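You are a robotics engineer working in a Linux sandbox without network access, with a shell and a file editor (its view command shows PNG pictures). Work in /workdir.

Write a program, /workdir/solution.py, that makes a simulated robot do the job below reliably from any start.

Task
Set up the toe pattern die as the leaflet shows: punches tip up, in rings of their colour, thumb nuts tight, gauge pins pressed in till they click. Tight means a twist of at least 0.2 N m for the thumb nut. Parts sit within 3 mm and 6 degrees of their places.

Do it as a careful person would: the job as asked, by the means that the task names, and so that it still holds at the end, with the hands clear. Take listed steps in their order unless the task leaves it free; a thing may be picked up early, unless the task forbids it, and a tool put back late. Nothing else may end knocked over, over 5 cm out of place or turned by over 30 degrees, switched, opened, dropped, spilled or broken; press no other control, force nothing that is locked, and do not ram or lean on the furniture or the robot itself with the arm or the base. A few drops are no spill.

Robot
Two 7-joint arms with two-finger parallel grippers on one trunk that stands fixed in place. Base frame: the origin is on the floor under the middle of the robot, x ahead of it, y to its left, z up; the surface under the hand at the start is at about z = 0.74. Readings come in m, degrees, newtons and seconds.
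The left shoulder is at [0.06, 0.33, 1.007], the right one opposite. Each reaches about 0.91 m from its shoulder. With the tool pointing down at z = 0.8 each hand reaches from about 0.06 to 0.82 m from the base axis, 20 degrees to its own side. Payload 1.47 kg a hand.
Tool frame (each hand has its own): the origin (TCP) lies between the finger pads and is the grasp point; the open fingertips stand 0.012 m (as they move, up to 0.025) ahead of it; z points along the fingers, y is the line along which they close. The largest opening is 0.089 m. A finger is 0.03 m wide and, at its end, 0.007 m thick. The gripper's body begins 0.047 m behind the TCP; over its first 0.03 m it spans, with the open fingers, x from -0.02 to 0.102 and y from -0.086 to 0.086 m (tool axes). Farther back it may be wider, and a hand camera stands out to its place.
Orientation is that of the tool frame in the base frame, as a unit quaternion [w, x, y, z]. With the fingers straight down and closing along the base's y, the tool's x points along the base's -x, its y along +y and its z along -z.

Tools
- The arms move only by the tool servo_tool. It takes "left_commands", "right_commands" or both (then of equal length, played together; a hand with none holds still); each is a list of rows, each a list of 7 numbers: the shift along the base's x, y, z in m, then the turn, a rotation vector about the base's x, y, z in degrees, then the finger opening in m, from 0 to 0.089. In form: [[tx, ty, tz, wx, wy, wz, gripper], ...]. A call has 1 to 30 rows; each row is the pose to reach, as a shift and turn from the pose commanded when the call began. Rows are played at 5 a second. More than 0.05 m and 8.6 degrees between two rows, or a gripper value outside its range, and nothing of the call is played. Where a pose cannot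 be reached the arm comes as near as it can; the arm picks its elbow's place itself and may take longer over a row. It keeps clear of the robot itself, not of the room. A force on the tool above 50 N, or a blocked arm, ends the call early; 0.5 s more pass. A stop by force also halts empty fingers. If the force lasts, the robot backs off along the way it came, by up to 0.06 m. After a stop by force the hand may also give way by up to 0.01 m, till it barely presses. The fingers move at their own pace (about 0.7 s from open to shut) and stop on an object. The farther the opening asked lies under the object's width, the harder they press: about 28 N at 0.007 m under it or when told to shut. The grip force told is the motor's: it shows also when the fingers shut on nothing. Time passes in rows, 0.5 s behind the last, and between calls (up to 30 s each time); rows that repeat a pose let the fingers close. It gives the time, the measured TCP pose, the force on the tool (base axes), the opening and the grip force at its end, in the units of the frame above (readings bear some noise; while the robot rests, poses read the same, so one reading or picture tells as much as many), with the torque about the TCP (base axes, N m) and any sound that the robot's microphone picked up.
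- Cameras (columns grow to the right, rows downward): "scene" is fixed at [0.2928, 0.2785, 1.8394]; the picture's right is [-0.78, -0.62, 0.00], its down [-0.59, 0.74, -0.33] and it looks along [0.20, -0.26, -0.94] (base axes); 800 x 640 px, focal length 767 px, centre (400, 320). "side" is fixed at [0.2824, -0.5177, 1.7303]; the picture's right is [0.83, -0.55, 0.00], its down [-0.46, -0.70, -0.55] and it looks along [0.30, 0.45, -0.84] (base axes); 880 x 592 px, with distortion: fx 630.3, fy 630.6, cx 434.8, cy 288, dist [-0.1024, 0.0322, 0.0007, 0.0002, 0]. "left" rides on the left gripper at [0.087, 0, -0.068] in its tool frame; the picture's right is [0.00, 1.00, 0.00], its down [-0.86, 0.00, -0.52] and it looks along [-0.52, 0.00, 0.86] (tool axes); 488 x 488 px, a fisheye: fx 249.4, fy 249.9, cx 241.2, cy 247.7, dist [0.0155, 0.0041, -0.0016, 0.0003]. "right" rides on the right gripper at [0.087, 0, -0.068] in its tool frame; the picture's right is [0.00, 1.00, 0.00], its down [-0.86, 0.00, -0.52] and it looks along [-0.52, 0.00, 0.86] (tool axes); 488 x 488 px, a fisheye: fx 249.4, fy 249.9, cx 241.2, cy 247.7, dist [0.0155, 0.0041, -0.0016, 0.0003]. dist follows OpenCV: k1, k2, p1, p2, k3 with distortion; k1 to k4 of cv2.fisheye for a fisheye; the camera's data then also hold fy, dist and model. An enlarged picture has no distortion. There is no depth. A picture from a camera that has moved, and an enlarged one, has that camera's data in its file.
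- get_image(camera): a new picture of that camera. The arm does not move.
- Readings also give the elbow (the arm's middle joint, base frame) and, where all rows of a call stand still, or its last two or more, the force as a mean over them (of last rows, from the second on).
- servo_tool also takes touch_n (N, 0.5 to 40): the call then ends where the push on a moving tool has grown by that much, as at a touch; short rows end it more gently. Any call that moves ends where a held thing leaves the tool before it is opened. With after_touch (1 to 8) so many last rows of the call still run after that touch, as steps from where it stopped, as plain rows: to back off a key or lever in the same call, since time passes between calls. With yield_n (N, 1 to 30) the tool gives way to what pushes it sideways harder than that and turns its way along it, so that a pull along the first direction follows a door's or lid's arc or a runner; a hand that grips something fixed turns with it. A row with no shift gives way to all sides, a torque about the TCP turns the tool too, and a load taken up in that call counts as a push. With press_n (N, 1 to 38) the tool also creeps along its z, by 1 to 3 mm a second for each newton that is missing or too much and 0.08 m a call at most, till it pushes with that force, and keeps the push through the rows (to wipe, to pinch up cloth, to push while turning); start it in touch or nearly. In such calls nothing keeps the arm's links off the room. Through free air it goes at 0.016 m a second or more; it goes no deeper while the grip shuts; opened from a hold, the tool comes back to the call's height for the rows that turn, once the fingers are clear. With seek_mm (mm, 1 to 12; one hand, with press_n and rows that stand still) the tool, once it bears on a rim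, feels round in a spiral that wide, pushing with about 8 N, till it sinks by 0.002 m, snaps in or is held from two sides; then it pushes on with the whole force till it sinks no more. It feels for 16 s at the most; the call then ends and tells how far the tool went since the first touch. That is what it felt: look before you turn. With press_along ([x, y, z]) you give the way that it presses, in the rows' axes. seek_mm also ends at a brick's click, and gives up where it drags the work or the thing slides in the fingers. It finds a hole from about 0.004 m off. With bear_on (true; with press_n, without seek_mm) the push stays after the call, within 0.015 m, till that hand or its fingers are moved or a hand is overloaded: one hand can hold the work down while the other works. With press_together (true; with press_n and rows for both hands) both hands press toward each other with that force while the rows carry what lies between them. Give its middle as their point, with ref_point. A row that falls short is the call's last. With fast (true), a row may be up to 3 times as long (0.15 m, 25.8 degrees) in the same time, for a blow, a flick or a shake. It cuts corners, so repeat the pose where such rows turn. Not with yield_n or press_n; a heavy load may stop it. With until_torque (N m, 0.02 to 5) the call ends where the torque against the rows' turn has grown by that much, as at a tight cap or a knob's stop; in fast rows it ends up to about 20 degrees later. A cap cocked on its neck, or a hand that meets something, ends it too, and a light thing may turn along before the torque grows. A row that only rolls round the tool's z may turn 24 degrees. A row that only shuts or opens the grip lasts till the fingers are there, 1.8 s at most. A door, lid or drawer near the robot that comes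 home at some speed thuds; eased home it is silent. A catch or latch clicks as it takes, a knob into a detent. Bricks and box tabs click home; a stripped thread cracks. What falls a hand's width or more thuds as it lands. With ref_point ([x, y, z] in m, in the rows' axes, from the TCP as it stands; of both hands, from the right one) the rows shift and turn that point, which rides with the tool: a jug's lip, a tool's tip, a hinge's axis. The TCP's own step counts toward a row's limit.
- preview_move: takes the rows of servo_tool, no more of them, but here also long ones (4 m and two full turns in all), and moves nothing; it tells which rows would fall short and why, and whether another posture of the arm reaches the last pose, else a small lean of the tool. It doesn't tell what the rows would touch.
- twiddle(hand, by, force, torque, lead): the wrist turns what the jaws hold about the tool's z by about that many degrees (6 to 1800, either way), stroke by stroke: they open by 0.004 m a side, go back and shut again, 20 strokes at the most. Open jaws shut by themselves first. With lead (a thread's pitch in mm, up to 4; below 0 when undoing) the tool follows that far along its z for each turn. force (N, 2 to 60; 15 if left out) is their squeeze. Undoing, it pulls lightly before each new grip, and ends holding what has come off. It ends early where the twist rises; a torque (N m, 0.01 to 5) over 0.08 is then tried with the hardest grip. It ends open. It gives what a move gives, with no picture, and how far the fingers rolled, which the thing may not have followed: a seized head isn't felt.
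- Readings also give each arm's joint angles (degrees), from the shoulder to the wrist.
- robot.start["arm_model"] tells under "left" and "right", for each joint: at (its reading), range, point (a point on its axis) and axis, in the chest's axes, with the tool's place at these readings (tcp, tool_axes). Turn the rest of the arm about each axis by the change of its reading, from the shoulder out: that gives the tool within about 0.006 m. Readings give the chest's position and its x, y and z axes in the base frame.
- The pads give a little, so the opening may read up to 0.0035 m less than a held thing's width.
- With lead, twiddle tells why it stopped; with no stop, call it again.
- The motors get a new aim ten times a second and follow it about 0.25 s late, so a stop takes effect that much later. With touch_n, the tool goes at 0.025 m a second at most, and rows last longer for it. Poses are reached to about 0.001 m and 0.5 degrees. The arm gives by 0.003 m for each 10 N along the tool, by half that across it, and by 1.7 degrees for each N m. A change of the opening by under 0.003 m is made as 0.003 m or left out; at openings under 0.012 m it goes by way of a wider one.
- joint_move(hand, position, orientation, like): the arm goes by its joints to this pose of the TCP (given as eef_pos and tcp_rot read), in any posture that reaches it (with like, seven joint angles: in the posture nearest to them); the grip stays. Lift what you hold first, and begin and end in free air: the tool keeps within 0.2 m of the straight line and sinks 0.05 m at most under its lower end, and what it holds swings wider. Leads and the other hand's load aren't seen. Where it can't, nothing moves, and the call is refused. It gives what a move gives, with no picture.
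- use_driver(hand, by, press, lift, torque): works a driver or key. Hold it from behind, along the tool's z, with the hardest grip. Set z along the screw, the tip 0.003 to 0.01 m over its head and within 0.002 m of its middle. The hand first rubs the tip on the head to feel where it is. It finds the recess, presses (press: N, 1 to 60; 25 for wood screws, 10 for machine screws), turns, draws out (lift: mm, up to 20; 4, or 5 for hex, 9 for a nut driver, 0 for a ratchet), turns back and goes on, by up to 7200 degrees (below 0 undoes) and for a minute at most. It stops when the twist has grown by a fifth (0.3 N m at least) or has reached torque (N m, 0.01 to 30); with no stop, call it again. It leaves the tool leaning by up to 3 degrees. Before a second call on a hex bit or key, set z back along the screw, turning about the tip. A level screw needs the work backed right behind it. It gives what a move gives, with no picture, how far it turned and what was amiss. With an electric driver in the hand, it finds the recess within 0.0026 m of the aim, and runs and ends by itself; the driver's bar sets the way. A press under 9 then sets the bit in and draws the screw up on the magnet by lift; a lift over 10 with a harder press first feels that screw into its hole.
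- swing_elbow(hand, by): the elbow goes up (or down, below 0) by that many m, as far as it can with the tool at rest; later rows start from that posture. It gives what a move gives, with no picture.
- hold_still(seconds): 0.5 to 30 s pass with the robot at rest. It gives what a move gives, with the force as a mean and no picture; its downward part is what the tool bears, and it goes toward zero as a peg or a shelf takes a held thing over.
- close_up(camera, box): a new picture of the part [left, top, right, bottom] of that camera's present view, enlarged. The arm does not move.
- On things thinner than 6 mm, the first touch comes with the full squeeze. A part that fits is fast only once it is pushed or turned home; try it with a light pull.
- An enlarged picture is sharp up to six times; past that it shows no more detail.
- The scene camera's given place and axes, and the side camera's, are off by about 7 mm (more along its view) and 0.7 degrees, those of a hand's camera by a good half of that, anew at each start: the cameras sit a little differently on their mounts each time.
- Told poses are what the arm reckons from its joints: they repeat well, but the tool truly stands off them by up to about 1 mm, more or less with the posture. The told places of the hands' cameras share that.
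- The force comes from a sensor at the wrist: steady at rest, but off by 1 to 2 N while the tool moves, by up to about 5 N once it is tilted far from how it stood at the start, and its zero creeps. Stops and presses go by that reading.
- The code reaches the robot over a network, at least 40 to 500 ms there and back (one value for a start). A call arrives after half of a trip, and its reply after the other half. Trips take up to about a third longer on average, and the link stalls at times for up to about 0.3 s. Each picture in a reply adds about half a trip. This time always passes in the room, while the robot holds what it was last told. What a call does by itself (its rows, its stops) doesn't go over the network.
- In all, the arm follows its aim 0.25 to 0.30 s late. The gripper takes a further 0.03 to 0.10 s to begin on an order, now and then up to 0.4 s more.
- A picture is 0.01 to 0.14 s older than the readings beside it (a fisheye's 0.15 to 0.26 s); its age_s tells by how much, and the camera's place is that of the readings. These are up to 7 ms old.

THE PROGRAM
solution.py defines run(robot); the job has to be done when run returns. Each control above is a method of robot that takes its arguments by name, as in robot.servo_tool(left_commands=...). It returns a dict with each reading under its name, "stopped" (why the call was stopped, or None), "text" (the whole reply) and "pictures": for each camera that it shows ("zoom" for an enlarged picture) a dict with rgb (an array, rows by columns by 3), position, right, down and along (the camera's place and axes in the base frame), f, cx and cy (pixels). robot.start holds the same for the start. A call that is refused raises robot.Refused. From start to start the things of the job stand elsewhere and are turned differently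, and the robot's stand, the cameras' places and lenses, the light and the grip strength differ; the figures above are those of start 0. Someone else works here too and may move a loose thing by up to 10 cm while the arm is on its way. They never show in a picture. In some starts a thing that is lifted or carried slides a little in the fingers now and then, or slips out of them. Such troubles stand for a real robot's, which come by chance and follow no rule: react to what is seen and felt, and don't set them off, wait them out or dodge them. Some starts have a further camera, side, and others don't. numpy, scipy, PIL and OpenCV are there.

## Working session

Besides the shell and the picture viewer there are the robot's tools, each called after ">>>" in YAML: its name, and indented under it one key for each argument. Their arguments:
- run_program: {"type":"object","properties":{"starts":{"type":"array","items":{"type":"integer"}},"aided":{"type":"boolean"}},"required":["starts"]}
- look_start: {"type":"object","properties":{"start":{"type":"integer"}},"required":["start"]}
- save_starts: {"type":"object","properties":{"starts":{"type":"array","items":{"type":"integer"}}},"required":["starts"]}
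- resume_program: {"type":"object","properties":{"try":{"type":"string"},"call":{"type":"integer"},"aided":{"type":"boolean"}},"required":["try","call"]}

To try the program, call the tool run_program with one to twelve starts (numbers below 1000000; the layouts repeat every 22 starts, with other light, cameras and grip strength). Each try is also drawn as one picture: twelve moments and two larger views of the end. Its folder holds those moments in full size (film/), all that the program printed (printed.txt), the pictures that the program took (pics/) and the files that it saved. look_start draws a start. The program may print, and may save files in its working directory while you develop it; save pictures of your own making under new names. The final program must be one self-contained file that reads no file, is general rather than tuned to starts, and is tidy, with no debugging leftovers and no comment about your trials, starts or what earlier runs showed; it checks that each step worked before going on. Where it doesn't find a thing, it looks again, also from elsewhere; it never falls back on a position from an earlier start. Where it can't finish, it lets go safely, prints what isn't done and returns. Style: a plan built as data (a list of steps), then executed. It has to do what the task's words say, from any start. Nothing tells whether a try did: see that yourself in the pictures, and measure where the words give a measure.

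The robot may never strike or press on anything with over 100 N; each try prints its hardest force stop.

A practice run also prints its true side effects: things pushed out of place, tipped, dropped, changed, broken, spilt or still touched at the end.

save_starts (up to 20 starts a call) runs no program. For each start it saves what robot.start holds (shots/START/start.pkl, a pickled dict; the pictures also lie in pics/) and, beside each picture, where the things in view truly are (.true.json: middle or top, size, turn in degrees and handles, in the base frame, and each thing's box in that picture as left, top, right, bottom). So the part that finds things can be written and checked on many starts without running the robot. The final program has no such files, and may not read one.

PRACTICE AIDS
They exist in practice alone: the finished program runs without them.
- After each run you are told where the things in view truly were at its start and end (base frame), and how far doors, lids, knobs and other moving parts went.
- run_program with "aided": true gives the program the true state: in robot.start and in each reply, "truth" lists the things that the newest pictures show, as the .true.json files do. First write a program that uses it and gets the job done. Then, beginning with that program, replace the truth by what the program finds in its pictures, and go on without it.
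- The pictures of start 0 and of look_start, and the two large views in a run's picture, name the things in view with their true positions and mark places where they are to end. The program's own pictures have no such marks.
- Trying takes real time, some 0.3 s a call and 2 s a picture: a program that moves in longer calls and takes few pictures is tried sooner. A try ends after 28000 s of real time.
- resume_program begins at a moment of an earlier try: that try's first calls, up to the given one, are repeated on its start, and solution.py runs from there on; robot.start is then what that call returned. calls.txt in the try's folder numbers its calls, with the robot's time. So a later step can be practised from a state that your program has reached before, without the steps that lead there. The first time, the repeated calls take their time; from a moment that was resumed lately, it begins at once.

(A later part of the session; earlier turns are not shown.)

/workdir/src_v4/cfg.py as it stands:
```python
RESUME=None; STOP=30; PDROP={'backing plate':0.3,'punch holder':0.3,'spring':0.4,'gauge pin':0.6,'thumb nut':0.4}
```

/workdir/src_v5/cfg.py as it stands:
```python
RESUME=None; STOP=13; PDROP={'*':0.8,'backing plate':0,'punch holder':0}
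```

```bash
cd /workdir && wc -l src/*.py && cat build.sh && cat src/cfg.py && cat src/devrun.py && cat tmp/show.sh
```

```text
    57 src/base0.py
     1 src/cfg.py
    83 src/dev.py
   101 src/devrun.py
   288 src/p1_geometry.py
   351 src/p2_vision.py
   292 src/p3_arm.py
   288 src/p4_bench.py
    90 src/p4_search.py
   304 src/p5_planner.py
   463 src/p6_job.py
    19 src/p7_main.py
    11 src/probe1.py
  2348 total
#!/bin/bash
# usage: build.sh [extra dev files...]
cd /workdir; for f in src/p[1-9]_*.py "$@"; do cat $f; done > solution.py; python3 -m pyflakes solution.py 2>/dev/null; python3 -c "import ast;ast.parse(open('solution.py').read())"
RESUME=None; STOP=2; PDROP={'*':1}

def _plain(o, memo):
    if id(o) in memo: return ('@ref', id(o))
    if isinstance(o, (Job, Arm, Bench, Thing, Linkage)):
        memo[id(o)] = 1
        return ('@obj', id(o), type(o).__name__, {k: _plain(v, memo) for k, v in vars(o).items() if k not in ('robot', 'turns')})
    if isinstance(o, Step): return ('@step', PLAN.index(o))
    if isinstance(o, list): return [_plain(v, memo) for v in o]
    return o
def _build(o, memo, robot):
    if isinstance(o, tuple) and o and isinstance(o[0], str):
        if o[0] == '@ref': return memo[o[1]]
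        if o[0] == '@step': return PLAN[o[1]]
        if o[0] == '@obj':
            x = memo[o[1]] = object.__new__(globals()[o[2]])
            for k, v in o[3].items(): setattr(x, k, _build(v, memo, robot))
            if o[2] in ('Arm', 'Job'): x.robot = robot
            if o[2] == 'Thing': x.misses = 0
            return x
    if isinstance(o, list): return [_build(v, memo, robot) for v in o]
    return o
def _save(job, k):
    _pickle.dump((_R.n, _plain(job, {})), open(f'state{k}.pkl', 'wb'))
    _log(f'==== state {k} at call {_R.n}, real {_time.time()-_T0:.0f} s, cpu {_time.process_time():.0f} s')
_T0 = _time.time()
_play = Arm.play
_look_round = Job.look_round
def _look2(self, place, size, turn):
    _R.truth = []
    views = _look_round(self, place, size, turn); out = []
    for k, v in enumerate(views):
        pic = dict(v.picture); pic['rgb'] = cv2.imencode('.png', np.ascontiguousarray(pic['rgb']))[1]
        out.append(dict(pic=pic, corr=inverse(v.told) @ v.pose, screens=v.screens))
    _pickle.dump(dict(views=out, kind=self.last.kind, place=place, size=size, things=[(t.kind, t.pose, t.doubt, bool(t.step)) for t in self.bench.things], truth=_R.truth), open(f'look{_R.n:04d}.pkl', 'wb'))
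    return views
Job.look_round = _look2
_sightings = Bench.sightings
def _sightings2(self, kind, views, guesses):
    _QUIET[0] = True
    try: out = _sightings(self, kind, views, guesses)
    finally: _QUIET[0] = False
    ims = [np.ascontiguousarray(v.picture['rgb'][..., ::-1]) for v in views]
    for k, (score, t) in enumerate(out[:3]):
        _log(f'  -- sighting {kind} {score:.2f} at {np.round(t.centre, 1).tolist()} tilt {tilt_of(t.pose):.0f} yaw {yaw_of(t.pose):.0f}')
        for im, v in zip(ims, views):
            pts = shown_outline(v, t.shape, t.pose)[0]
            if len(pts) and k == 0:
                for u in v.project(apply(t.pose, pts))[::2]: cv2.circle(im, (int(u[0] * 16), int(u[1] * 16)), 12, (0, 0, 255), -1, cv2.LINE_AA, 4)
    cv2.imwrite(f's{_R.n:04d}.jpg', np.hstack([cv2.resize(im, (488, 488)) for im in ims]))
    return out
Bench.sightings = _sightings2
_tip = Job.tip_first
def _tip2(self, thing):
    giver, taker = sorted(self.arms, key=lambda a: not a.load)
    _R.truth = []; out = []
    for arm in (taker, giver):
        v = arm.zoom(thing.shape, thing.pose, 8)
        pic = dict(v.picture); pic['rgb'] = cv2.imencode('.png', np.ascontiguousarray(pic['rgb']))[1]
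        out.append(dict(pic=pic, corr=inverse(v.told) @ v.pose, screens=v.screens))
    _pickle.dump(dict(views=out, kind=thing.kind, pose=thing.pose, giver=giver.pose, taker=taker.pose, truth=_R.truth), open(f'tip{_R.n:04d}.pkl', 'wb'))
    ok = _tip(self, thing)
    for t in _R.truth or []:
        if t['name'] == thing.kind and np.linalg.norm(np.array(t['centre']) * 1e3 - thing.centre) < 15:
            (_log if ok == (t['tilt'] < 90) else print)('tip check', ok, 'true tilt', t['tilt'])
    return ok
Job.tip_first = _tip2
_search = Job.search
def _search2(self, kind, places):
    ok = _search(self, kind, places)
    if ok:
        t = self.bench.things[-1]; print('found', kind, np.round(t.centre).tolist(), 'tilt', round(tilt_of(t.pose))); _save(self, f'f{_R.n}')
    return ok
Job.search = _search2
def run(robot):
    global _R
    _R = robot = _Proxy(robot)
    try:
        try:
            if RESUME and robot.t > 0:
                def when(r):
                    n = _pickle.load(open(f'/workdir/runs/{r[0]}/state{r[1]}.pkl', 'rb'))[0]
                    ts = [(int(a), int(b)) for a, b in re.findall(r'#(\d+) t(\d+) ', open(f'/workdir/runs/{r[0]}/log.txt').read())]
                    return [b for a, b in ts if a <= n][-1]
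                r = min(RESUME, key=lambda r: abs(when(r) - robot.t))
                robot.n, st = _pickle.load(open(f'/workdir/runs/{r[0]}/state{r[1]}.pkl', 'rb'))
                job = _build(st, {}, robot); job.turns = cycle((10, -35, 45, -10))
            else:
                job = Job(robot); job.persist(job.find_die); job.persist(job.survey)
            while job.steps_left() and PLAN.index(job.steps_left()[0]) < STOP:
                _save(job, f'{PLAN.index(job.steps_left()[0]):02d}')
                job.carry_out(job.steps_left()[0])
        except Impasse as e:
            print('Giving up:', e)
            with suppress(Impasse): job.persist(lambda _: job.free_hands())
        with suppress(Impasse): job.persist(job.withdraw)
        print(f'ENDED at step {PLAN.index(job.steps_left()[0])}' if job.steps_left() else 'DONE', f't={robot.t:.0f}')
    except Exception:
        print(_tb.format_exc()[-700:])
_beat = Bench.beat
Bench.beat = lambda self, place: _beat(self, place)[:BEAT]
BEAT = 9
show () 
{ 
    awk -v a=$2 -v b=$3 '/^  #[0-9]+/{n=substr($1,2)+0} n>=a&&n<=b' runs/$1/log.txt | grep -v "aim err" | sed -e 's/ j\[[^]]*\] ey[-0-9.]*//' -e "s/{'camera': //" | cut -c1-${4:-170}
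}
```

```bash
cd /workdir && cat src/p6_job.py
```

```text
# ---------------------------------------------------------------- the job

class Job:
    CRUISE = TABLE + 108
    VIEWPOINTS = [(0, 0, 0), (100, -90, -30), (-40, -130, 20), (110, 50, -20)]
    TAPS = [(0, 0), (-1, 0), (1, 0), (0, 1), (0, -1), (-2, 0), (2, 0)]
    ATTEMPTS = 16

    def __init__(self, robot):
        self.robot = robot
        self.arms = [Arm(robot, "left"), Arm(robot, "right")]
        self.bench, self.last = Bench(), None
        self.turns = cycle((10, -35, 45, -10))

    def planner(self):
        return Planner(self.bench, self.arms)

    # ---- getting about

    def lifted(self, arm, tool):
        """The tool pose, raised till the empty hand passes over everything on the bench."""
        lowest = apply(tool, hand_points(round(arm.gap))[0])[:, 2].min()
        return arm.drawn_in(raised(tool, max(0, self.CRUISE - lowest)))

    def skimming(self, arm, route):
        """The route at a finger's breadth over what lies under the hand and its load, which so has not far to fall."""
        ground = cv2.dilate(self.bench.relief(), np.ones((9, 9))) + 13
        load = apply(arm.hold, box_points(arm.load.shape.low, arm.load.shape.high, 6))
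        points = np.vstack([hand_points(round(arm.gap))[0], load])
        heights = [pose[2, 3] + (ground[cell_of(apply(pose, points))] - apply(pose, points)[:, 2]).max() for pose in route]
        return [arm.drawn_in(raised(pose, z - pose[2, 3])) for pose, z in zip(route, maximum_filter1d(heights, 3))]

    def cross(self, arm, goal, opening=None):
        """Up, across and down to the goal, drawing back on the way where the leaflet is too near."""
        gap, stride = arm.gap if opening is None else opening, 12 if arm.load else 45
        start, end = (arm.aimed, goal) if arm.load else (self.lifted(arm, arm.aimed), self.lifted(arm, goal))
        skip = [thing for thing in self.bench.things if thing.kind != "leaflet"]
        if not np.allclose(start, arm.aimed, atol=1):
            arm.move(start, stride=stride, rest=0)
        for back in (0, 50, 100, 150):
            middle = [shifted(start, (-back, 0, 0)), shifted(end, (-back, 0, 0))] if back else []
            route = arm.route([*middle, end], 0.8 * stride)
            if arm.load:
                route = self.skimming(arm, [start, *route])
            if min(self.bench.clearance(pose, gap, skip) for pose in route) > 0:
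                break
        arm.mind_posture(route, self.bench.middle()[1] + Bench.LEFT_WALL - 30)
        arm.move(*route, goal, opening=opening, stride=stride)

    def park(self, arm, viewpoint=(0, 0, 0)):
        """Takes the hand out of the other's way, to where its camera overlooks the bench."""
        middle = self.bench.middle()[1] if self.bench.one("die") else -10
        place = np.array((490, middle + 270, 1040) if arm.side == "left" else (460, middle - 320, 1040))
        tool = tool_pose(place + np.multiply(viewpoint, (1, arm.outward, 1)), 0, 30)
        if arm.twisted and not arm.load:
            arm.move(self.lifted(arm, arm.aimed), rest=0)
            arm.unwind(tool)
        if not np.allclose(tool, arm.aimed, atol=5):
            self.cross(arm, tool, None if arm.load else 89)

    def travel(self, arm, goal, opening=None):
        for other in sorted(self.arms, key=lambda other: other is arm):
            if other is not arm or arm.twisted and not arm.load:
                self.park(other)
        self.cross(arm, goal, opening)

    def back_off(self, arm):
        """Takes the push off the hand, loosens empty fingers and draws the hand straight up."""
        if arm.force[2] > 10:
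            arm.move(raised(arm.pose, 3), rest=0)
        if not arm.load:
            arm.grip(min(arm.gap + 5, 89))
        arm.unlock_elbow()
        if arm.pose[2, 3] < self.CRUISE + 25:
            arm.move(arm.drawn_in(raised(arm.aimed, LOOK_HEIGHT)), stride=10)

    # ---- looking

    def overlook(self, attempt):
        """Whole pictures of the bench from both hands; each attempt looks from elsewhere."""
        for arm in self.arms:
            self.park(arm, self.VIEWPOINTS[attempt % len(self.VIEWPOINTS)])
        return [arm.look() for arm in self.arms]

    def look_round(self, place, size, turn):
        """Two enlarged pictures of a square of the bench round a place (x, y), from opposite sides."""
        spot, views = at(*place, TABLE), []
        arm = min(self.arms, key=lambda arm: apart(spot, at(*arm.shoulder)))
        headings = arm.bearing(spot) + turn + np.array([-90, 90])
        for heading in sorted(headings, key=lambda heading: abs(heading - arm.aim[3])):
            tool = arm.drawn_in(tool_pose((*place, TABLE + 160), heading))
            while self.bench.clearance(tool, 89, plenty=10) < 10:
                tool = shifted(tool, 0.05 * (arm.shoulder - tool[:3, 3]))
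            self.travel(arm, tool, 89)
            views.append(self.bench.hushed(arm.zoom(Slab(size, size, 55), spot, 0)))
        return views

    def calibrate(self, arm):
        """Finds how the hand's camera truly sits, from views of the die with the wrist turned. Gives the die's pose."""
        die = self.bench.one("die")
        bearing = arm.bearing(die.pose)
        above = arm.drawn_in(tool_pose(die.pose[:3, 3] + (-20, 0, 185), 0))[:3, 3]
        poses = [tool_pose(above, bearing + turn) for turn in (-100, 0, 100)]
        views = []
        for tool in poses + [tool_pose(above + (-60, 0, 10), bearing, 20)]:
            self.travel(arm, tool, 89)
            views.append(arm.zoom(die.shape, die.pose, 22))
        correction, pose, good = calibration(views, die.shape, die.pose)
        if good < 3:
            raise Setback(f"the {arm.side} camera did not see the die well")
        arm.correction = correction
        return pose

    def find_die(self, attempt):
        bench = self.bench
        bench.things = []
        bench.find_slab("die", "blue", [TABLE], self.overlook(attempt), True)
        if not bench.one("die"):
            raise Setback("the die is not in sight")
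        die = levelled(np.mean([self.calibrate(arm) for arm in self.arms], axis=0), TABLE)
        bench.things = [Thing("die", die)] + [Thing("stud", die @ STUD_LINE @ at(*place)) for place in STUDS]
        bench.things += [Thing("lug", die @ at(-7.5, y), 1) for y in (-138, 138)]

    def survey(self, attempt):
        """Finds anew the things laid out on the bench, and looks from elsewhere while something is missing."""
        bench = self.bench
        bench.forget([thing for thing in bench.loose("block", *HANDLING) if not thing.astray])
        for viewpoint in range(attempt, attempt + 3):
            views = self.overlook(viewpoint)
            bench.find_leaflet(views)
            if not bench.one("block"):
                bench.find_slab("block", "wood", [TABLE], views, bench.free_cells("die", "rack"))
            bench.find_plates(views)
            bench.find_rings(self.arms, views)
            if not bench.lacks("leaflet", "block", *PLATES, *LYING_LOOSE):
                break
        block, arm = bench.one("block"), self.arms[1]
        if block:
            self.travel(arm, arm.drawn_in(block.pose @ tool_pose((5, 0, 150), 0)), 89)
            bench.stock_block(arm)

    def search(self, kind, places):
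        """Looks for a lost part round the places in turn, and at each lead from two more sides. Tells whether it is found."""
        bench, shape = self.bench, SHAPES[kind]
        length = (shape.high - shape.low).max()
        for place in places:
            turn, bar, found = next(self.turns), 0.17 if np.linalg.norm(place - places[0]) < 60 else 0.24, None
            for lead in bench.leads(kind, self.look_round(place, 125 + 0.7 * length, turn), place, bar - 0.11):
                views = self.look_round(lead.centre[:2], 15 + length, turn - np.copysign(50, turn))
                guesses = [lead.pose, end_for_end(shape, lead.pose)] if stance_of(lead.pose) == LYING else [lead.pose]
                for score, thing in bench.sightings(kind, views, guesses):
                    if score > bar:
                        bar, found = score, thing
                if bar > 0.3:
                    break
            if found:
                bench.things.append(found)
                return True
        return False

    def examine(self, arm, thing, kinds, doubts, *searches):
        """Measures a part as the best fitting of the kinds, from other sides too where need be."""
        here, centre, self.last = arm.aimed, at(*thing.centre), thing
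        for turn in (0, 40, -40):
            if turn:
                self.travel(arm, self.lifted(arm, centre @ at(yaw=turn) @ inverse(centre) @ here))
            view = self.bench.close_view(arm, thing, 6 + max(searches[0][:3]) + 8 * thing.astray)
            fits = {kind: fit([view], SHAPES[kind], thing.pose, doubts, *searches) for kind in kinds}
            kind = max(fits, key=lambda kind: fits[kind].support)
            pose, seen = fits[kind].pose, fits[kind].support > 0.55
            if not seen:
                score, pose = likeliest([self.bench.hushed(view, thing)], SHAPES[kind], [pose, thing.pose])
                seen = score > (0.17 if thing.astray else 0.35)
            if seen:
                thing.kind, thing.pose, thing.doubt = kind, pose, 0.3
                return
        self.bench.dismiss(thing)
        raise Setback(f"the {thing.kind} is not where it should be")

    # ---- taking a part

    def take(self, grasp):
        """Looks closely at the part and grips it. Tells whether it did; it doesn't where the look calls for a new choice."""
        bench, (_, arm, thing, grip, opening) = self.bench, grasp
        kind, expected, lying = thing.kind, thing.pose, stance_of(thing.pose) == LYING
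        self.travel(arm, raised(expected @ grip.tool, LOOK_HEIGHT), open_gap(grip.gap))
        if bench.in_block(thing):
            bench.follow_block(arm)
            self.examine(arm, thing, RINGS if kind in RINGS else [kind], (1, 1, 0.3, 0.5, 0.5, 0), (3.5, 3.5, 0, 0, 0, 0))
            bench.holes.add(min(SLOTS, key=lambda slot: apart(bench.one("block").pose @ at(*slot), thing.pose)))
        else:
            turn, span = 4 if kind in PLATES else 9 * lying, 5 if thing.astray else 11
            self.examine(arm, thing, [kind], (5, 5, 0.3, 0.2 * (not lying), 0.2, turn), (span, span, 0, 0, 0, turn))
        if thing.kind != kind or apart(thing.pose, expected) > 5:
            return False
        tool = thing.pose @ grip.tool
        bench.tried.append(tool)
        arm.move(raised(tool, LOOK_HEIGHT), raised(tool, 22), opening=opening, rest=0)
        # A low part is only held where the fingers, which grow longer as they shut, come right down on the ground beside it.
        flat = thing.astray and bench.clearance(raised(tool, -3.5), grip.gap, [thing]) <= 0
        growth = max(0, finger_length(grip.gap) - finger_length(opening))
        if not arm.feel(raised(tool, -(4 + growth) * flat), 5, stride=2.5 if flat else 5):
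            if arm.pose[2, 3] + growth * flat - tool[2, 3] > 1.5:
                thing.misses += 1
                raise Setback(f"the fingers met something beside the {kind}")
            arm.move(raised(arm.aimed, 0.6 + growth), rest=0)
        aside = apply(inverse(tool), thing.centre)[0]
        if grip.gap == thing.shape.height and abs(aside) > 14:
            # Fingers that came down clear of a wall draw up to it, so as to get at both ends.
            arm.feel(arm.aimed @ at(aside - np.copysign(5, aside)), 3)
        if not arm.seize(thing, grip.gap):
            bench.dismiss(thing)
            raise Setback(f"the fingers missed the {kind}")
        bench.forget([thing])
        thing.step, thing.misses = None, 0
        arm.move(raised(arm.aimed, 22), stride=8, rest=0)
        return True

    def hand_over(self, giver, handover):
        """Offers the held rod to the other hand, which sees that it comes tip first and takes it. Gives that hand."""
        thing, (offer, taker, grip) = giver.load, handover
        self.travel(giver, offer)
        thing.pose = giver.pose @ giver.hold
        tool = thing.pose @ grip.tool
        self.cross(taker, tool @ at(z=-LOOK_HEIGHT), open_gap(grip.gap))
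        if thing.kind in RINGS and not self.tip_first(thing):
            giver.hold = end_for_end(thing.shape, giver.hold)
            raise Setback(f"the {thing.kind} is held by its tip")
        try:
            taker.feel(tool, 5)
            if np.linalg.norm(taker.pose[:3, 3] - tool[:3, 3]) > 5 or not taker.seize(thing, grip.gap):
                raise Setback(f"the other hand did not get hold of the {thing.kind}")
            giver.release()
        finally:
            empty = giver if taker.load else taker
            empty.grip(open_gap(grip.gap))
            empty.move(empty.aimed @ at(z=-LOOK_HEIGHT))
        return taker

    def tip_first(self, thing):
        """Whether a punch between the two hands fits what they see better as it is taken to lie than end for end."""
        views = [arm.zoom(thing.shape, thing.pose, 8) for arm in self.arms]
        this_way, that_way = (sum(fit([view], thing.shape, pose, (2,) * 6, (4, 4, 0, 0, 0, 0)).support for view in views)
                              for pose in (thing.pose, end_for_end(thing.shape, thing.pose)))
        return this_way > that_way

    def dislodge(self, thing):
        """Pushes or drags a part that the fingers cannot get round; it has to be sought anew."""
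        shove, self.last = self.planner().shove(thing), thing
        if shove:
            arm, tools = shove
            self.bench.tried.append(tools[0])
            self.travel(arm, raised(tools[0], LOOK_HEIGHT), 0)
            if thing.kind in PLATES:
                arm.feel(raised(tools[1], -4), 5)
                arm.wipe(tools[-1][:3, 3] - tools[1][:3, 3])
            elif arm.feel(tools[0], 5, stride=5):
                arm.feel(tools[-1], 8)
        self.bench.dismiss(thing)

    # ---- putting it down

    def measure_load(self, arm):
        """Finds how the part lies in the fingers."""
        thing = arm.load
        if thing.kind in PLATES:
            turn, thing.pose = np.eye(4), arm.pose @ arm.hold
            found = self.bench.measure(arm, thing, (1, 3, 2, 3, 0.7, 0.7), (0, 6, 6, 6, 0, 0), (2, 0, 0, 0, 0, 1))
        else:
            turn = at(yaw=np.degrees(np.arctan2(arm.hold[1, 0], -arm.hold[1, 1])))
            thing.pose = arm.pose @ arm.hold @ turn
            found = self.bench.measure(arm, thing, (0.7, 1, 2.5, 1, 4, 0), (0, 2.5, 12, 0, 0, 0), (0, 0, 0, 2, 14, 0))
        if found.support > 0.55:
            # One view tells depth poorly, so a part that has not clearly slid keeps its height.
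            pose, ray = found.pose, found.pose[:3, 3] - arm.eye[:3, 3]
            slide = pose[2, 3] - thing.pose[2, 3]
            if thing.kind in STANDING_IN_BLOCK and abs(slide) < 2:
                pose = shifted(pose, -ray * slide / ray[2])
            arm.hold = inverse(arm.pose) @ pose @ inverse(turn)

    def sight(self, arm, goal, pose):
        """Where a pose that belongs to the goal lies, going by a look at the goal's guide from the hand."""
        if not goal.guide:
            return pose
        self.bench.things.append(arm.load)
        found = self.bench.measure(arm, goal.guide, (2, 2, 0.5, 0.2, 0.2, 1), (2.5, 2.5, 0, 0, 0, 0))
        self.bench.forget([arm.load])
        return found.pose @ inverse(goal.guide.pose) @ pose if found.support > 0.5 else pose

    def let_down(self, arm, goal, target, drop):
        """Lowers the part to drop over the target, tapping round for the way in. Tells whether it got deep enough."""
        def tool(height, offset):
            return shifted(target, apply(at(yaw=heading_of(arm.pose)), (*offset, height))) @ inverse(arm.hold)

        if not arm.feel(tool(goal.mouth + 4, (0, 0)), 6, stride=5):
            raise Setback(f"something is in the way of the {arm.load.kind}")
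        for offset in self.TAPS:
            arm.move(tool(goal.mouth + 3, offset), stride=10)
            arm.feel(tool(drop if goal.guide else -2, offset), 5)
            if (arm.pose @ arm.hold)[2, 3] - target[2, 3] < goal.drop + 1.5 or not goal.guide:
                return True
        return False

    def put(self, arm, goal):
        """Sets the held part on the goal, lets go and sees that it rests there."""
        thing, lying = arm.load, stance_of(goal.poses[0]) == LYING
        for _ in range(3):
            setting = self.planner().setting(arm, thing, arm.hold, arm.gap, goal)
            if not setting:
                raise Setback(f"the hand has no room to set the {thing.kind} down")
            self.bench.tried.append(setting.pose @ inverse(arm.hold))
            self.travel(arm, raised(setting.pose, goal.mouth + HOVER) @ inverse(arm.hold))
            if not lying:
                self.measure_load(arm)
            target = self.sight(arm, goal, setting.pose)
            if self.let_down(arm, goal, target, setting.drop):
                break
        else:
            raise Setback(f"the {thing.kind} does not go in")
        push = HANDLING[thing.kind].push if goal.step else 0
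        thing.fast = push > 0 and arm.push(arm.hold[:3, 3], target[:3, 3] + (0, 0, setting.drop - 2), push)
        thing.pose, thing.astray = goal.poses[0] if lying else setting.pose, not goal.guide
        arm.release()
        arm.move(arm.drawn_in(raised(arm.aimed, LOOK_HEIGHT)))
        self.bench.things.append(thing)
        if goal.guide:
            self.confirm(arm, thing, target, goal.mouth, goal.mouth if push else 2.5)
            thing.pose = setting.pose

    def confirm(self, arm, thing, pose, leeway, slack=2.5):
        """Sees that the part is at the pose. It is sought up to leeway higher, and passes up to slack."""
        thing.pose, plate = pose, thing.kind in PLATES
        self.examine(arm, thing, [thing.kind], (0.7, 0.7, 4, 1, 1, 0.7 * plate), (2, 2, min(leeway, 14), 0, 0, 0))
        if thing.pose[2, 3] - pose[2, 3] > slack:
            thing.astray = True
            raise Setback(f"the {thing.kind} stands too high")
        thing.pose, thing.doubt = pose, 0.0

    # ---- the steps

    def seat(self, step, height):
        return self.bench.one("die").pose @ STUD_LINE @ at(*step.place, height)

    def bring(self, step):
        """Brings a part to rest at the step's place, one that has gone astray before any other. Gives the part."""
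        bench, handling = self.bench, HANDLING[step.kind]
        rest = self.seat(step, handling.rest)
        goal = Goal(turned_round(step.kind, rest), handling.drop - handling.rest, handling.mouth - handling.rest,
                    bench.one(handling.guide), step)
        for _ in range(12):
            things = bench.loose(step.kind)
            if not things:
                self.last = Thing(step.kind, rest)
                raise Setback(f"no {step.kind} is in sight")
            for thing in things:
                sunk = thing.pose[2, 3] - rest[2, 3] < (goal.mouth if handling.push else 2)
                if sunk and apart(thing.pose, rest) < 2 and tilt_of(thing.pose) < 4:
                    thing.pose, thing.doubt = levelled(rest, thing.pose[2, 3]), 0.0
                    return thing
            things = [thing for thing in things if thing.astray] or things
            move = self.planner().move(things, goal)
            if not move:
                if things[0].astray:
                    self.dislodge(things[0])
                raise Setback(f"the hands cannot get at the {step.kind}")
            grasp, place = move
            if self.take(grasp):
                arm, place = (self.hand_over(grasp.arm, place), goal) if isinstance(place, Handover) else (grasp.arm, place)
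                self.put(arm, place)
                if place is goal:
                    return grasp.thing
        raise Setback(f"the {step.kind} could not be brought to its place")

    def stand_over(self, thing, depth, gap):
        """Brings the best placed hand over a part on the die, and gives the arm and the tool's pose at the part."""
        arm, tool = best_approach(self.arms, thing, depth, gap)
        self.travel(arm, arm.drawn_in(raised(tool, LOOK_HEIGHT)), open_gap(thing.shape.width))
        expected, top = thing.pose, (0, 0, thing.shape.height)
        self.examine(arm, thing, [thing.kind], (0.7, 0.7, 4, 1, 1, 0), (2, 2, 11, 0, 0, 0))
        return arm, shifted(tool, apply(thing.pose, top) - apply(expected, top))

    def screw_tight(self, nut, seat):
        arm, tool = self.stand_over(nut, 13, nut.shape.width)
        arm.move(raised(tool, 16))
        if not arm.feel(tool, 5):
            raise Setback("the fingers met something beside the thumb nut")
        if not any(arm.screw(1800, TWIST) >= TIGHT for _ in range(6)):
            raise Setback("the thumb nut does not come tight")
        arm.move(arm.drawn_in(raised(arm.aimed, LOOK_HEIGHT)))
        self.confirm(arm, nut, seat, 9)

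    def press_home(self, pin, seat):
        """Pushes on the head of a pin that has not yet clicked, with shut fingers."""
        arm, tool = self.stand_over(pin, 0, 0)
        head, proud = apply(pin.pose, (0, 0, pin.shape.height)), pin.pose[2, 3] - seat[2, 3]
        arm.move(raised(tool, 10), opening=0, rest=4)
        clicked = arm.push(apply(inverse(tool), head), head - (0, 0, proud + 5), 34)
        arm.move(arm.drawn_in(raised(arm.aimed, LOOK_HEIGHT)))
        self.confirm(arm, pin, seat, 11)
        if not clicked and proud > 1:
            raise Setback("the gauge pin did not click")

    def do(self, step):
        thing = next((thing for thing in self.bench.things if thing.step is step), None) or self.bring(step)
        thing.step, thing.astray = step, False
        if step.finish and not thing.fast:
            getattr(self, step.finish)(thing, self.seat(step, HANDLING[step.kind].seat))
        thing.fast = True

    def steps_left(self):
        return [step for step in PLAN if not any(thing.step is step and thing.fast for thing in self.bench.things)]

    # ---- setbacks

    def free_hands(self):
        """Draws the hands back and puts down what they hold."""
        for arm in sorted(self.arms, key=lambda arm: arm.pose[2, 3]):
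            self.back_off(arm)
            if arm.load:
                planner = self.planner()
                goals = [goal for goal in planner.stands(arm.load) + planner.beds(arm.load)
                         if planner.setting(arm, arm.load, arm.hold, arm.gap, goal)]
                if not goals:
                    raise Setback(f"there is no place to put the {arm.load.kind} down")
                self.put(arm, goals[0])

    def take_stock(self, attempt):
        """Surveys the bench anew. A lost part is sought where it was last before that, and farther and farther round after."""
        lost = self.last if self.last and self.bench.lacks(self.last.kind) else None
        if not (lost and self.search(lost.kind, [lost.centre[:2]])):
            self.survey(attempt)
            if lost and self.bench.lacks(lost.kind) and not self.search(lost.kind, self.bench.beat(lost.centre[:2])):
                raise Impasse(f"the {lost.kind} cannot be found")

    def persist(self, action):
        """Runs action(attempt) till it meets no setback."""
        for attempt in range(self.ATTEMPTS):
            try:
                if attempt:
                    self.free_hands()
                return action(attempt)
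            except (Setback, self.robot.Refused) as setback:
                print("Setback:", setback)
        raise Impasse("new attempts do not help")

    def carry_out(self, step):
        def action(attempt):
            if attempt:
                self.take_stock(attempt - 1)
            self.do(step)

        self.bench.tried = []
        self.persist(action)

    def withdraw(self, attempt):
        """Parks the hands. A part for which no better place turns up is lowered till it touches, and let go."""
        for arm in self.arms:
            if arm.load:
                arm.feel(raised(arm.aimed, -130), 5)
                arm.release()
        for arm in sorted(self.arms, key=lambda arm: arm.pose[2, 3]):
            self.park(arm)
```

```bash
cd /workdir && cat src/p5_planner.py
```

```text
# ---------------------------------------------------------------- choosing how to hold and set a part

# A goal is a place for a part: its resting poses there, all as good as each other; how high over them the part may
# be let go and where it starts to go in; the thing that the place is measured from; the step that it completes.
Goal = namedtuple("Goal", "poses drop mouth guide step", defaults=[0, None, None])
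Grip = namedtuple("Grip", "style cost gap tool")
Grasp = namedtuple("Grasp", "cost arm thing grip opening")
Setting = namedtuple("Setting", "cost pose drop")
Handover = namedtuple("Handover", "offer taker grip")
LOOK_HEIGHT, HOVER = 45, 22
MAKESHIFT = 20  # Grips of this cost or more only serve to shift a part to where it can be taken better.
LEANS = (0, 2, 4, *range(7, 56, 4), -2, -4, *range(-7, -36, -4))


def headings(kind):
    return (-90, 90) if kind in PLATES else range(0, 360, 15)


def turned_round(kind, pose):
    """The poses in which a part looks as it does in this one."""
    return np.array([pose @ at(yaw=heading - headings(kind)[0]) for heading in headings(kind)])


def lowest_edge(lean):
    """Where the TCP stands from the place with which shut, leaning fingers push."""
    return at(min(3 * lean, 11), 0, -finger_length(0))


def grips_from_above(kind, bite):
    """Ways (cost, gap, tool pose) to hold a part that stands at the origin."""
    shape = SHAPES[kind]
    depths = {bite: 0} if bite < shape.height - 1.2 else {bite: 0, shape.height - 1.2: bite - shape.height + 1.2}
    depths.update({bite - 5: 15} if kind in STANDING_IN_BLOCK else {})
    for lean, depth, offset in product(LEANS, depths, (0,) if kind in PLATES else (0, -5, 5)):
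        tips = tool_pose((0, 0, shape.height - depth), 0, lean)
        yield (abs(offset) / 5 + depths[depth], shape.width,
               tips @ at(np.clip(lean / 4, -11, 11) + offset, 0, -finger_length(shape.width)))
    # A plate may also be held off its middle, or across two opposite edges by a hand that leans sideways.
    for lean, offset, roll in product((0, -12, 12, 24, 36), range(-75, 76, 25), (0, -9, 9, -18, 18)) if kind in PLATES else ():
        sine, cosine = abs(np.sin(np.radians(roll))), np.cos(np.radians(roll))
        gap, depth = shape.width * cosine + shape.height * sine, min(shape.height - 1.2, 6) + shape.width * sine / 2
        yield (MAKESHIFT + abs(offset) / 4 + abs(roll) / 3, gap,
               tool_pose((offset, 0, shape.height - depth), 0, lean, roll) @ at(lean / 4, 0, -finger_length(gap)))


def grips_lying(shape):
    """Ways (cost, gap, tool pose) to hold a round part whose axis lies along x: by its side, or by its two ends."""
    def tool(x, offset, radius, heading, lean, gap):
        depth = min(radius - 2.3, 9) - 12 * abs(np.sin(np.radians(lean)))
        return at(x, 0, -depth, heading) @ tool_pose((offset, 0, 0), 0, lean) @ at(z=-finger_length(gap))

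    leans = (0, 10, 20, 30, 40)
    for low, high, radius in shape.drums:
        side = np.outer(np.arange(low, high, 0.25), (1, 0, 0))
        for heading, lean, x in product((0, 180), leans + (() if shape.slender else (-30, -25, -20)), np.arange(low - 10, high + 10, 2)):
            pose = tool(x, 0, radius, heading, lean, 2 * radius)
            along, _, ahead = apply(inverse(pose), side).T
            held = side[(abs(along) < 12) & (ahead < finger_length(2 * radius)), 0]
            if len(held) >= (12 if lean and shape.slender else 20) and not any(abs(z - x) < 19 and other > radius for z, other in shape.corners):
                yield 60 / np.ptp(held) + abs(held.mean() - (low + high) / 2) / 4, 2 * radius, pose
    skews, radius = (0, -10, 10, -20, 20) if shape.slender else (0,), min(radius for _, _, radius in shape.drums)
    stands = [(offset, 0) for offset in (0, -5, 5, -9, 9, -17, 17)] + [(min(lean / 3, 9), lean) for lean in leans[1:]]
    for heading, skew, (offset, lean) in product((-90, 90), skews, stands):
        yield (MAKESHIFT + abs(offset) / 2 + abs(skew) / 3 + lean / 4, shape.height,
               tool(shape.height / 2, offset, radius, heading + skew, lean, shape.height))


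def grips_to_hand_over(kind, lean):
    """The grips on a rod: one across its foot, and one on its top that leans so much."""
    shape = SHAPES[kind]
    foot = tipped(-LYING) @ tool_pose((shape.height - 38 - 12 * (kind not in RINGS), 0, -1.7), 180) @ at(z=-finger_length(SHANK))
    top = tool_pose((0, 0, shape.height - HANDLING[kind].bite), 180, lean) @ at(lean / 4, 0, -finger_length(shape.width))
    return Grip(None, 0, SHANK, foot), Grip(None, 0, shape.width, top)


@lru_cache(maxsize=None)
def grips(kind, stance):
    """The ways to hold a part in that stance, as tool poses in its own frame. Those of one style differ only in heading."""
    shape, bite = SHAPES[kind], HANDLING[kind].bite
    if stance == LYING and kind not in PLATES:
        styles, frames = grips_lying(shape), [tipped(-LYING)]
    elif stance == FLIPPED:
        styles, frames = grips_from_above(kind, bite + 2), turned_round(kind, at(z=shape.height) @ tipped(FLIPPED))
    else:
        styles, frames = grips_from_above(kind, bite), [at(yaw=heading) for heading in headings(kind)]
    return [Grip((stance, style), cost, gap, frame @ tool) for style, (cost, gap, tool) in enumerate(styles) for frame in frames]


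class Planner:
    """Chooses grasps and places on the bench as it is at the moment."""

    def __init__(self, bench, arms):
        self.bench, self.arms, self.openings = bench, arms, {}

    def without(self, *things):
        return Planner(Bench(other for other in self.bench.things if other not in things), self.arms)

    def strain(self, arm, tools, lift):
        """How awkward each tool pose is for the arm, there and lifted; infinite where it is out of the arm's range.

        Poses like those already tried in this step count as awkward, so that a new attempt goes another way.
        """
        spare = np.minimum(arm.spare_reach(tools), arm.spare_reach(tools, lift))
        winding, tilt, roll = arm.winding(tools), 180 - tilt_of(tools), abs(tools[:, 2, 1])
        able = ((spare > 0) & (tilt < 73) & (winding < np.minimum(160, 300 - 3.2 * tilt)) & (arm.wrist_bend(tools) > 5)
                & (tools[:, 2, 0] > -0.77) & (roll < 0.45)
                & (arm.outward * (tools[:, 1, 3] - self.bench.middle()[1]) > -190))
        repeats = sum((abs(tools - tried) < (0.3, 0.3, 0.3, 12)).all((1, 2)) for tried in self.bench.tried)
        return np.where(able, tilt / 4 + winding / 40 + 15 * roll + np.maximum(12 - spare, 0) / 2 + 3 * repeats, np.inf)

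    def setting(self, arm, thing, hold, gap, goal, budget=np.inf):
        """The best way to set a part, held so, on the goal; None where the hand has no room or reach."""
        tools = goal.poses @ inverse(hold)
        costs, best = self.strain(arm, tools, goal.mouth + HOVER), None
        if goal.step:
            costs[tilt_of(tools) < 180 - 36] = np.inf
        for k in np.argsort(costs):
            for drop in np.linspace(0, goal.drop, 1 + int(np.ceil(goal.drop / 3))):
                if costs[k] + drop / 2 >= budget:
                    break
                room = self.bench.clearance(raised(tools[k], drop), release_gap(gap), [thing])
                room = self.bench.clearance(raised(tools[k], drop), gap, [thing], room)
                cost = costs[k] + drop / 2 + 3 * max(0, 2.5 - room)
                if room > 0.8 and cost < budget:
                    best, budget = Setting(cost, goal.poses[k], drop), cost
        return best

    def opening(self, thing, grip):
        """How far to open the fingers on the way to a grip, and what the lack of room costs: infinite where there is none."""
        tool = thing.pose @ grip.tool
        shut = self.bench.clearance(tool, grip.gap, [thing])
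        for opening, cost in ((open_gap(grip.gap), 0), (release_gap(grip.gap), 12)):
            room = self.bench.clearance(tool, opening, [thing], shut)
            room = self.bench.clearance(raised(tool, 25), opening, [thing], room)
            if room > 0.5 + thing.misses:
                return opening, cost + 3 * max(0, 2.5 - room)
        return None, np.inf

    def grasp(self, things, goal=None):
        """The best grasp on one of the things that also lets it be set on the goal; None where there is none."""
        ways = []
        for thing, arm in product(things, self.arms):
            stances = {stance_of(thing.pose), stance_of(tipped(max(tilt_of(thing.pose) - 20, 0)))}
            choice = [grip for stance in stances for grip in grips(thing.kind, stance)
                      if grip.cost < MAKESHIFT or not (goal and goal.step)]
            costs = self.strain(arm, thing.pose @ np.array([grip.tool for grip in choice]), LOOK_HEIGHT)
            costs += apart(thing.pose, at(*arm.shoulder)) / 200
            ways += [(cost + grip.cost, arm, thing, grip) for cost, grip in zip(costs, choice) if cost < np.inf]
        best, budget, settings = None, np.inf, {}
        for cost, arm, thing, grip in sorted(ways, key=lambda way: way[0]):
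            if cost + settings.get((arm, grip.style), 0) >= budget:
                continue
            if (thing, id(grip)) not in self.openings:
                self.openings[thing, id(grip)] = self.opening(thing, grip)
            opening, tightness = self.openings[thing, id(grip)]
            if goal and opening and (arm, grip.style) not in settings:
                setting = self.setting(arm, thing, inverse(grip.tool), grip.gap, goal, budget - cost)
                settings[arm, grip.style] = setting.cost if setting else np.inf
            cost += tightness + settings.get((arm, grip.style), 0)
            if cost < budget:
                best, budget = Grasp(cost, arm, thing, grip, opening), cost
        return best

    def roomiest(self, thing, poses, under=()):
        """Of the poses, a few that lie apart, within easy reach and with the most room round the thing."""
        points, chosen = box_points(thing.shape.low, thing.shape.high, 10), []
        rooms = [self.bench.room(apply(pose, points), np.zeros(len(points)), [thing, *under], 40) for pose in poses]
        for room, pose in sorted(zip(rooms, poses), key=lambda pair: apart(pair[1], self.bench.handy()) / 20 - pair[0]):
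            if room > 12 and len(chosen) < 4 and all(apart(pose, other) > 55 for other in chosen):
                chosen.append(pose)
        return chosen

    def bare_spots(self, thing):
        return self.roomiest(thing, [at(x, self.bench.middle()[1] + y, TABLE)
                                     for x, y in product(range(410, 640, 30), range(-150, 151, 30))])

    def stands(self, thing, shun=at()):
        """Goals away from shun at which the thing can stand for a while: in the block or on the rack, else on the bench."""
        block, rack, goals = self.bench.one("block"), self.bench.one("rack"), []
        if block and thing.kind in STANDING_IN_BLOCK:
            holes = [block.pose @ at(*slot, SLOT_FLOOR) for slot in self.bench.holes if apart(block.pose @ at(*slot), shun) > 55]
            goals = [Goal(turned_round(thing.kind, pose), 6, 13, block) for pose in self.roomiest(thing, holes, [block])]
        on_rails = [rack.pose @ at(z=20)] if rack and thing.kind in PLATES else []
        poses = self.roomiest(thing, on_rails, self.bench.all("rack", "rail")) + self.bare_spots(thing)
        return goals + [Goal(turned_round(thing.kind, pose), 3) for pose in poses if apart(pose, shun) > 55]

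    def beds(self, thing):
        """Goals at which a round thing can lie on its side on the bare bench."""
        if thing.kind in PLATES:
            return []
        lying = at(z=thing.shape.radius) @ tipped(LYING) @ at(z=-thing.shape.height / 2)
        return [Goal(turned_round(thing.kind, spot @ at(yaw=yaw) @ lying), 3)
                for spot, yaw in product(self.bare_spots(thing), (0, 90, -90, 180))]

    def handover(self, thing, goal):
        """A grasp on the foot of a lying rod, and a handover in the air after which the other hand can set it on the goal."""
        foot, _ = grips_to_hand_over(thing.kind, 0)
        (opening, _), ways = self.opening(thing, foot), []
        spots = [raised(spot, height) for spot, height in product(self.bare_spots(thing), (35, 65))] if opening else []
        for (giver, taker), lean in product((self.arms, self.arms[::-1]), (0, 7, 14, 21, 28)):
            _, top = grips_to_hand_over(thing.kind, lean)
            setting = spots and self.setting(taker, thing, inverse(top.tool), top.gap, goal)
            for spot in spots if setting else ():
                pose = spot @ at(yaw=90 * taker.outward) @ tipped(50 - lean / 3)
                cost = (self.strain(giver, np.array([thing.pose, pose]) @ foot.tool, LOOK_HEIGHT).sum() + setting.cost
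                        + self.strain(taker, pose[None] @ top.tool, LOOK_HEIGHT)[0] + (spot[2, 3] - TABLE) / 10)
                if cost < np.inf and all(self.bench.clearance(pose @ grip.tool, 30, [thing]) > 2 for grip in (foot, top)):
                    ways.append((Grasp(cost, giver, thing, foot, opening), Handover(pose @ foot.tool, taker, top)))
        return min(ways, key=lambda way: way[0].cost, default=None)

    def righting(self, thing, goal):
        """A grasp and a place or handover by which the thing comes upright, within reach of a hand that can set it on the goal."""
        if thing.shape.slender and stance_of(thing.pose) == LYING:
            return self.handover(thing, goal)
        later = self.without(thing)
        for stand in self.stands(thing):
            grasp = self.grasp([thing], stand)
            if grasp and later.grasp([Thing(thing.kind, stand.poses[0])], goal):
                return grasp, stand
        return None

    def detour(self, thing, goal):
        """A move that brings the thing nearer to the goal: it is righted, or laid where it can be."""
        move, later = self.righting(thing, goal), self.without(thing)
        for bed in self.beds(thing) if not move and stance_of(thing.pose) != UPRIGHT else ():
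            grasp = self.grasp([thing], bed)
            if grasp and later.righting(Thing(thing.kind, bed.poses[0]), goal):
                return grasp, bed
        return move

    def clearing(self, thing):
        """A grasp and a stand that take a neighbour out of the fingers' way to the thing."""
        covered, centre = any(plate.step for plate in self.bench.all("stripper plate")), at(*thing.centre)
        near = [other for other in self.bench.all(*STANDING_IN_BLOCK, *LYING_LOOSE)
                if other is not thing and not (covered and other.step) and apart(other.pose, centre) < 55]
        near.sort(key=lambda other: apart(other.pose, centre))
        groups = [[other] for other in near] + [near[:count] for count in range(2, len(near) + 1)]
        for group in (group for group in groups if self.without(*group).grasp([thing])):
            for other in group:
                for stand in self.stands(other, shun=centre):
                    grasp = self.grasp([other], stand)
                    if grasp:
                        return grasp, stand
        return None

    def pushes(self, thing):
        """Ways (cost, path of the fingertips) to push a round part toward more room."""
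        points = apply(thing.pose, surface_points(thing.kind)[::7])
        for bearing in range(0, 360, 10):
            ahead, aside = at(yaw=bearing)[:3, :2].T
            rear = points[points @ ahead < (points @ ahead).min() + 1].mean(0) - (0, 0, 1.5)
            near, far = (self.bench.room(points + way * ahead + (0, 0, 3), np.zeros(len(points)), [thing], 15) for way in (6, 20))
            for offset in (0, -5, 5) if near > 0 else ():
                yield abs(offset) - far, [rear + way * ahead + offset * aside for way in (-20, -10, 0, 10)]

    def drags(self, plate):
        """Ways (cost, path of the fingertips) to press on a plate and draw it to where it can be gripped."""
        points, later = apply(plate.pose, surface_points(plate.kind)[::23]), self.without(plate)
        for bearing in range(0, 360, 30):
            for way in (20, 40, 65):
                shift = apply(at(yaw=bearing), (way, 0, 0))
                if later.bench.room(points + shift + (0, 0, 3), np.zeros(len(points)), (), 1) <= 0:
                    break
                moved = Thing(plate.kind, shifted(plate.pose, shift))
                grasp = later.grasp([moved])
                cost = (grasp.cost if grasp else 70) + way / 8 + apart(moved.pose, self.bench.handy()) / 10
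                for offset in (0, -40, 40):
                    top = apply(plate.pose, (0, offset, plate.shape.height))
                    yield cost + abs(offset) / 4, [top + (0, 0, 9), top, top + shift / 2, top + shift]

    def shove(self, thing):
        """An arm and the tool poses along which its shut fingers best shift the thing; None where they can't."""
        ways = []
        for cost, path in self.drags(thing) if thing.kind in PLATES else self.pushes(thing):
            bearing = np.degrees(np.arctan2(*(path[-1] - path[0])[1::-1]))
            for arm, turn, lean in product(self.arms, (0, 90, 180, 270), (0, 15, 30)):
                tools = np.array([tool_pose(point, bearing + turn, lean) @ lowest_edge(lean) for point in path])
                ways.append((cost + self.strain(arm, tools, LOOK_HEIGHT).mean(), arm, tools))
        for cost, arm, tools in sorted(ways, key=lambda way: way[0]):
            if cost < np.inf and self.bench.clearance(tools[0], 0) > 1 and all(self.bench.clearance(tool, 0, [thing]) > 0.3 for tool in tools):
                return arm, tools
        return None

    def move(self, things, goal):
        """A grasp and where it takes its part: to the goal if it can, else on the way there. None where there is none."""
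        grasp = self.grasp(things, goal)
        if grasp:
            return grasp, goal
        moves = (self.detour(thing, goal) or thing.astray and self.clearing(thing) for thing in things)
        return next(filter(None, moves), None)


def best_approach(arms, thing, depth, gap):
    """An arm and the most upright tool pose that brings the fingertips to that depth under the middle of a part's top."""
    point = thing.pose[:3, 3] + (0, 0, thing.shape.height - depth)
    for lean in range(45):
        tips = at(z=-finger_length(gap)) if gap else lowest_edge(lean)
        tools = {arm: tool_pose(point, arm.bearing(thing.pose), lean) @ tips for arm in arms}
        arm = max(arms, key=lambda arm: arm.spare_reach(tools[arm]))
        if arm.spare_reach(tools[arm], 8) > (4 if gap else 10):
            return arm, tools[arm]
    raise Setback(f"the {thing.kind} is out of reach")
```

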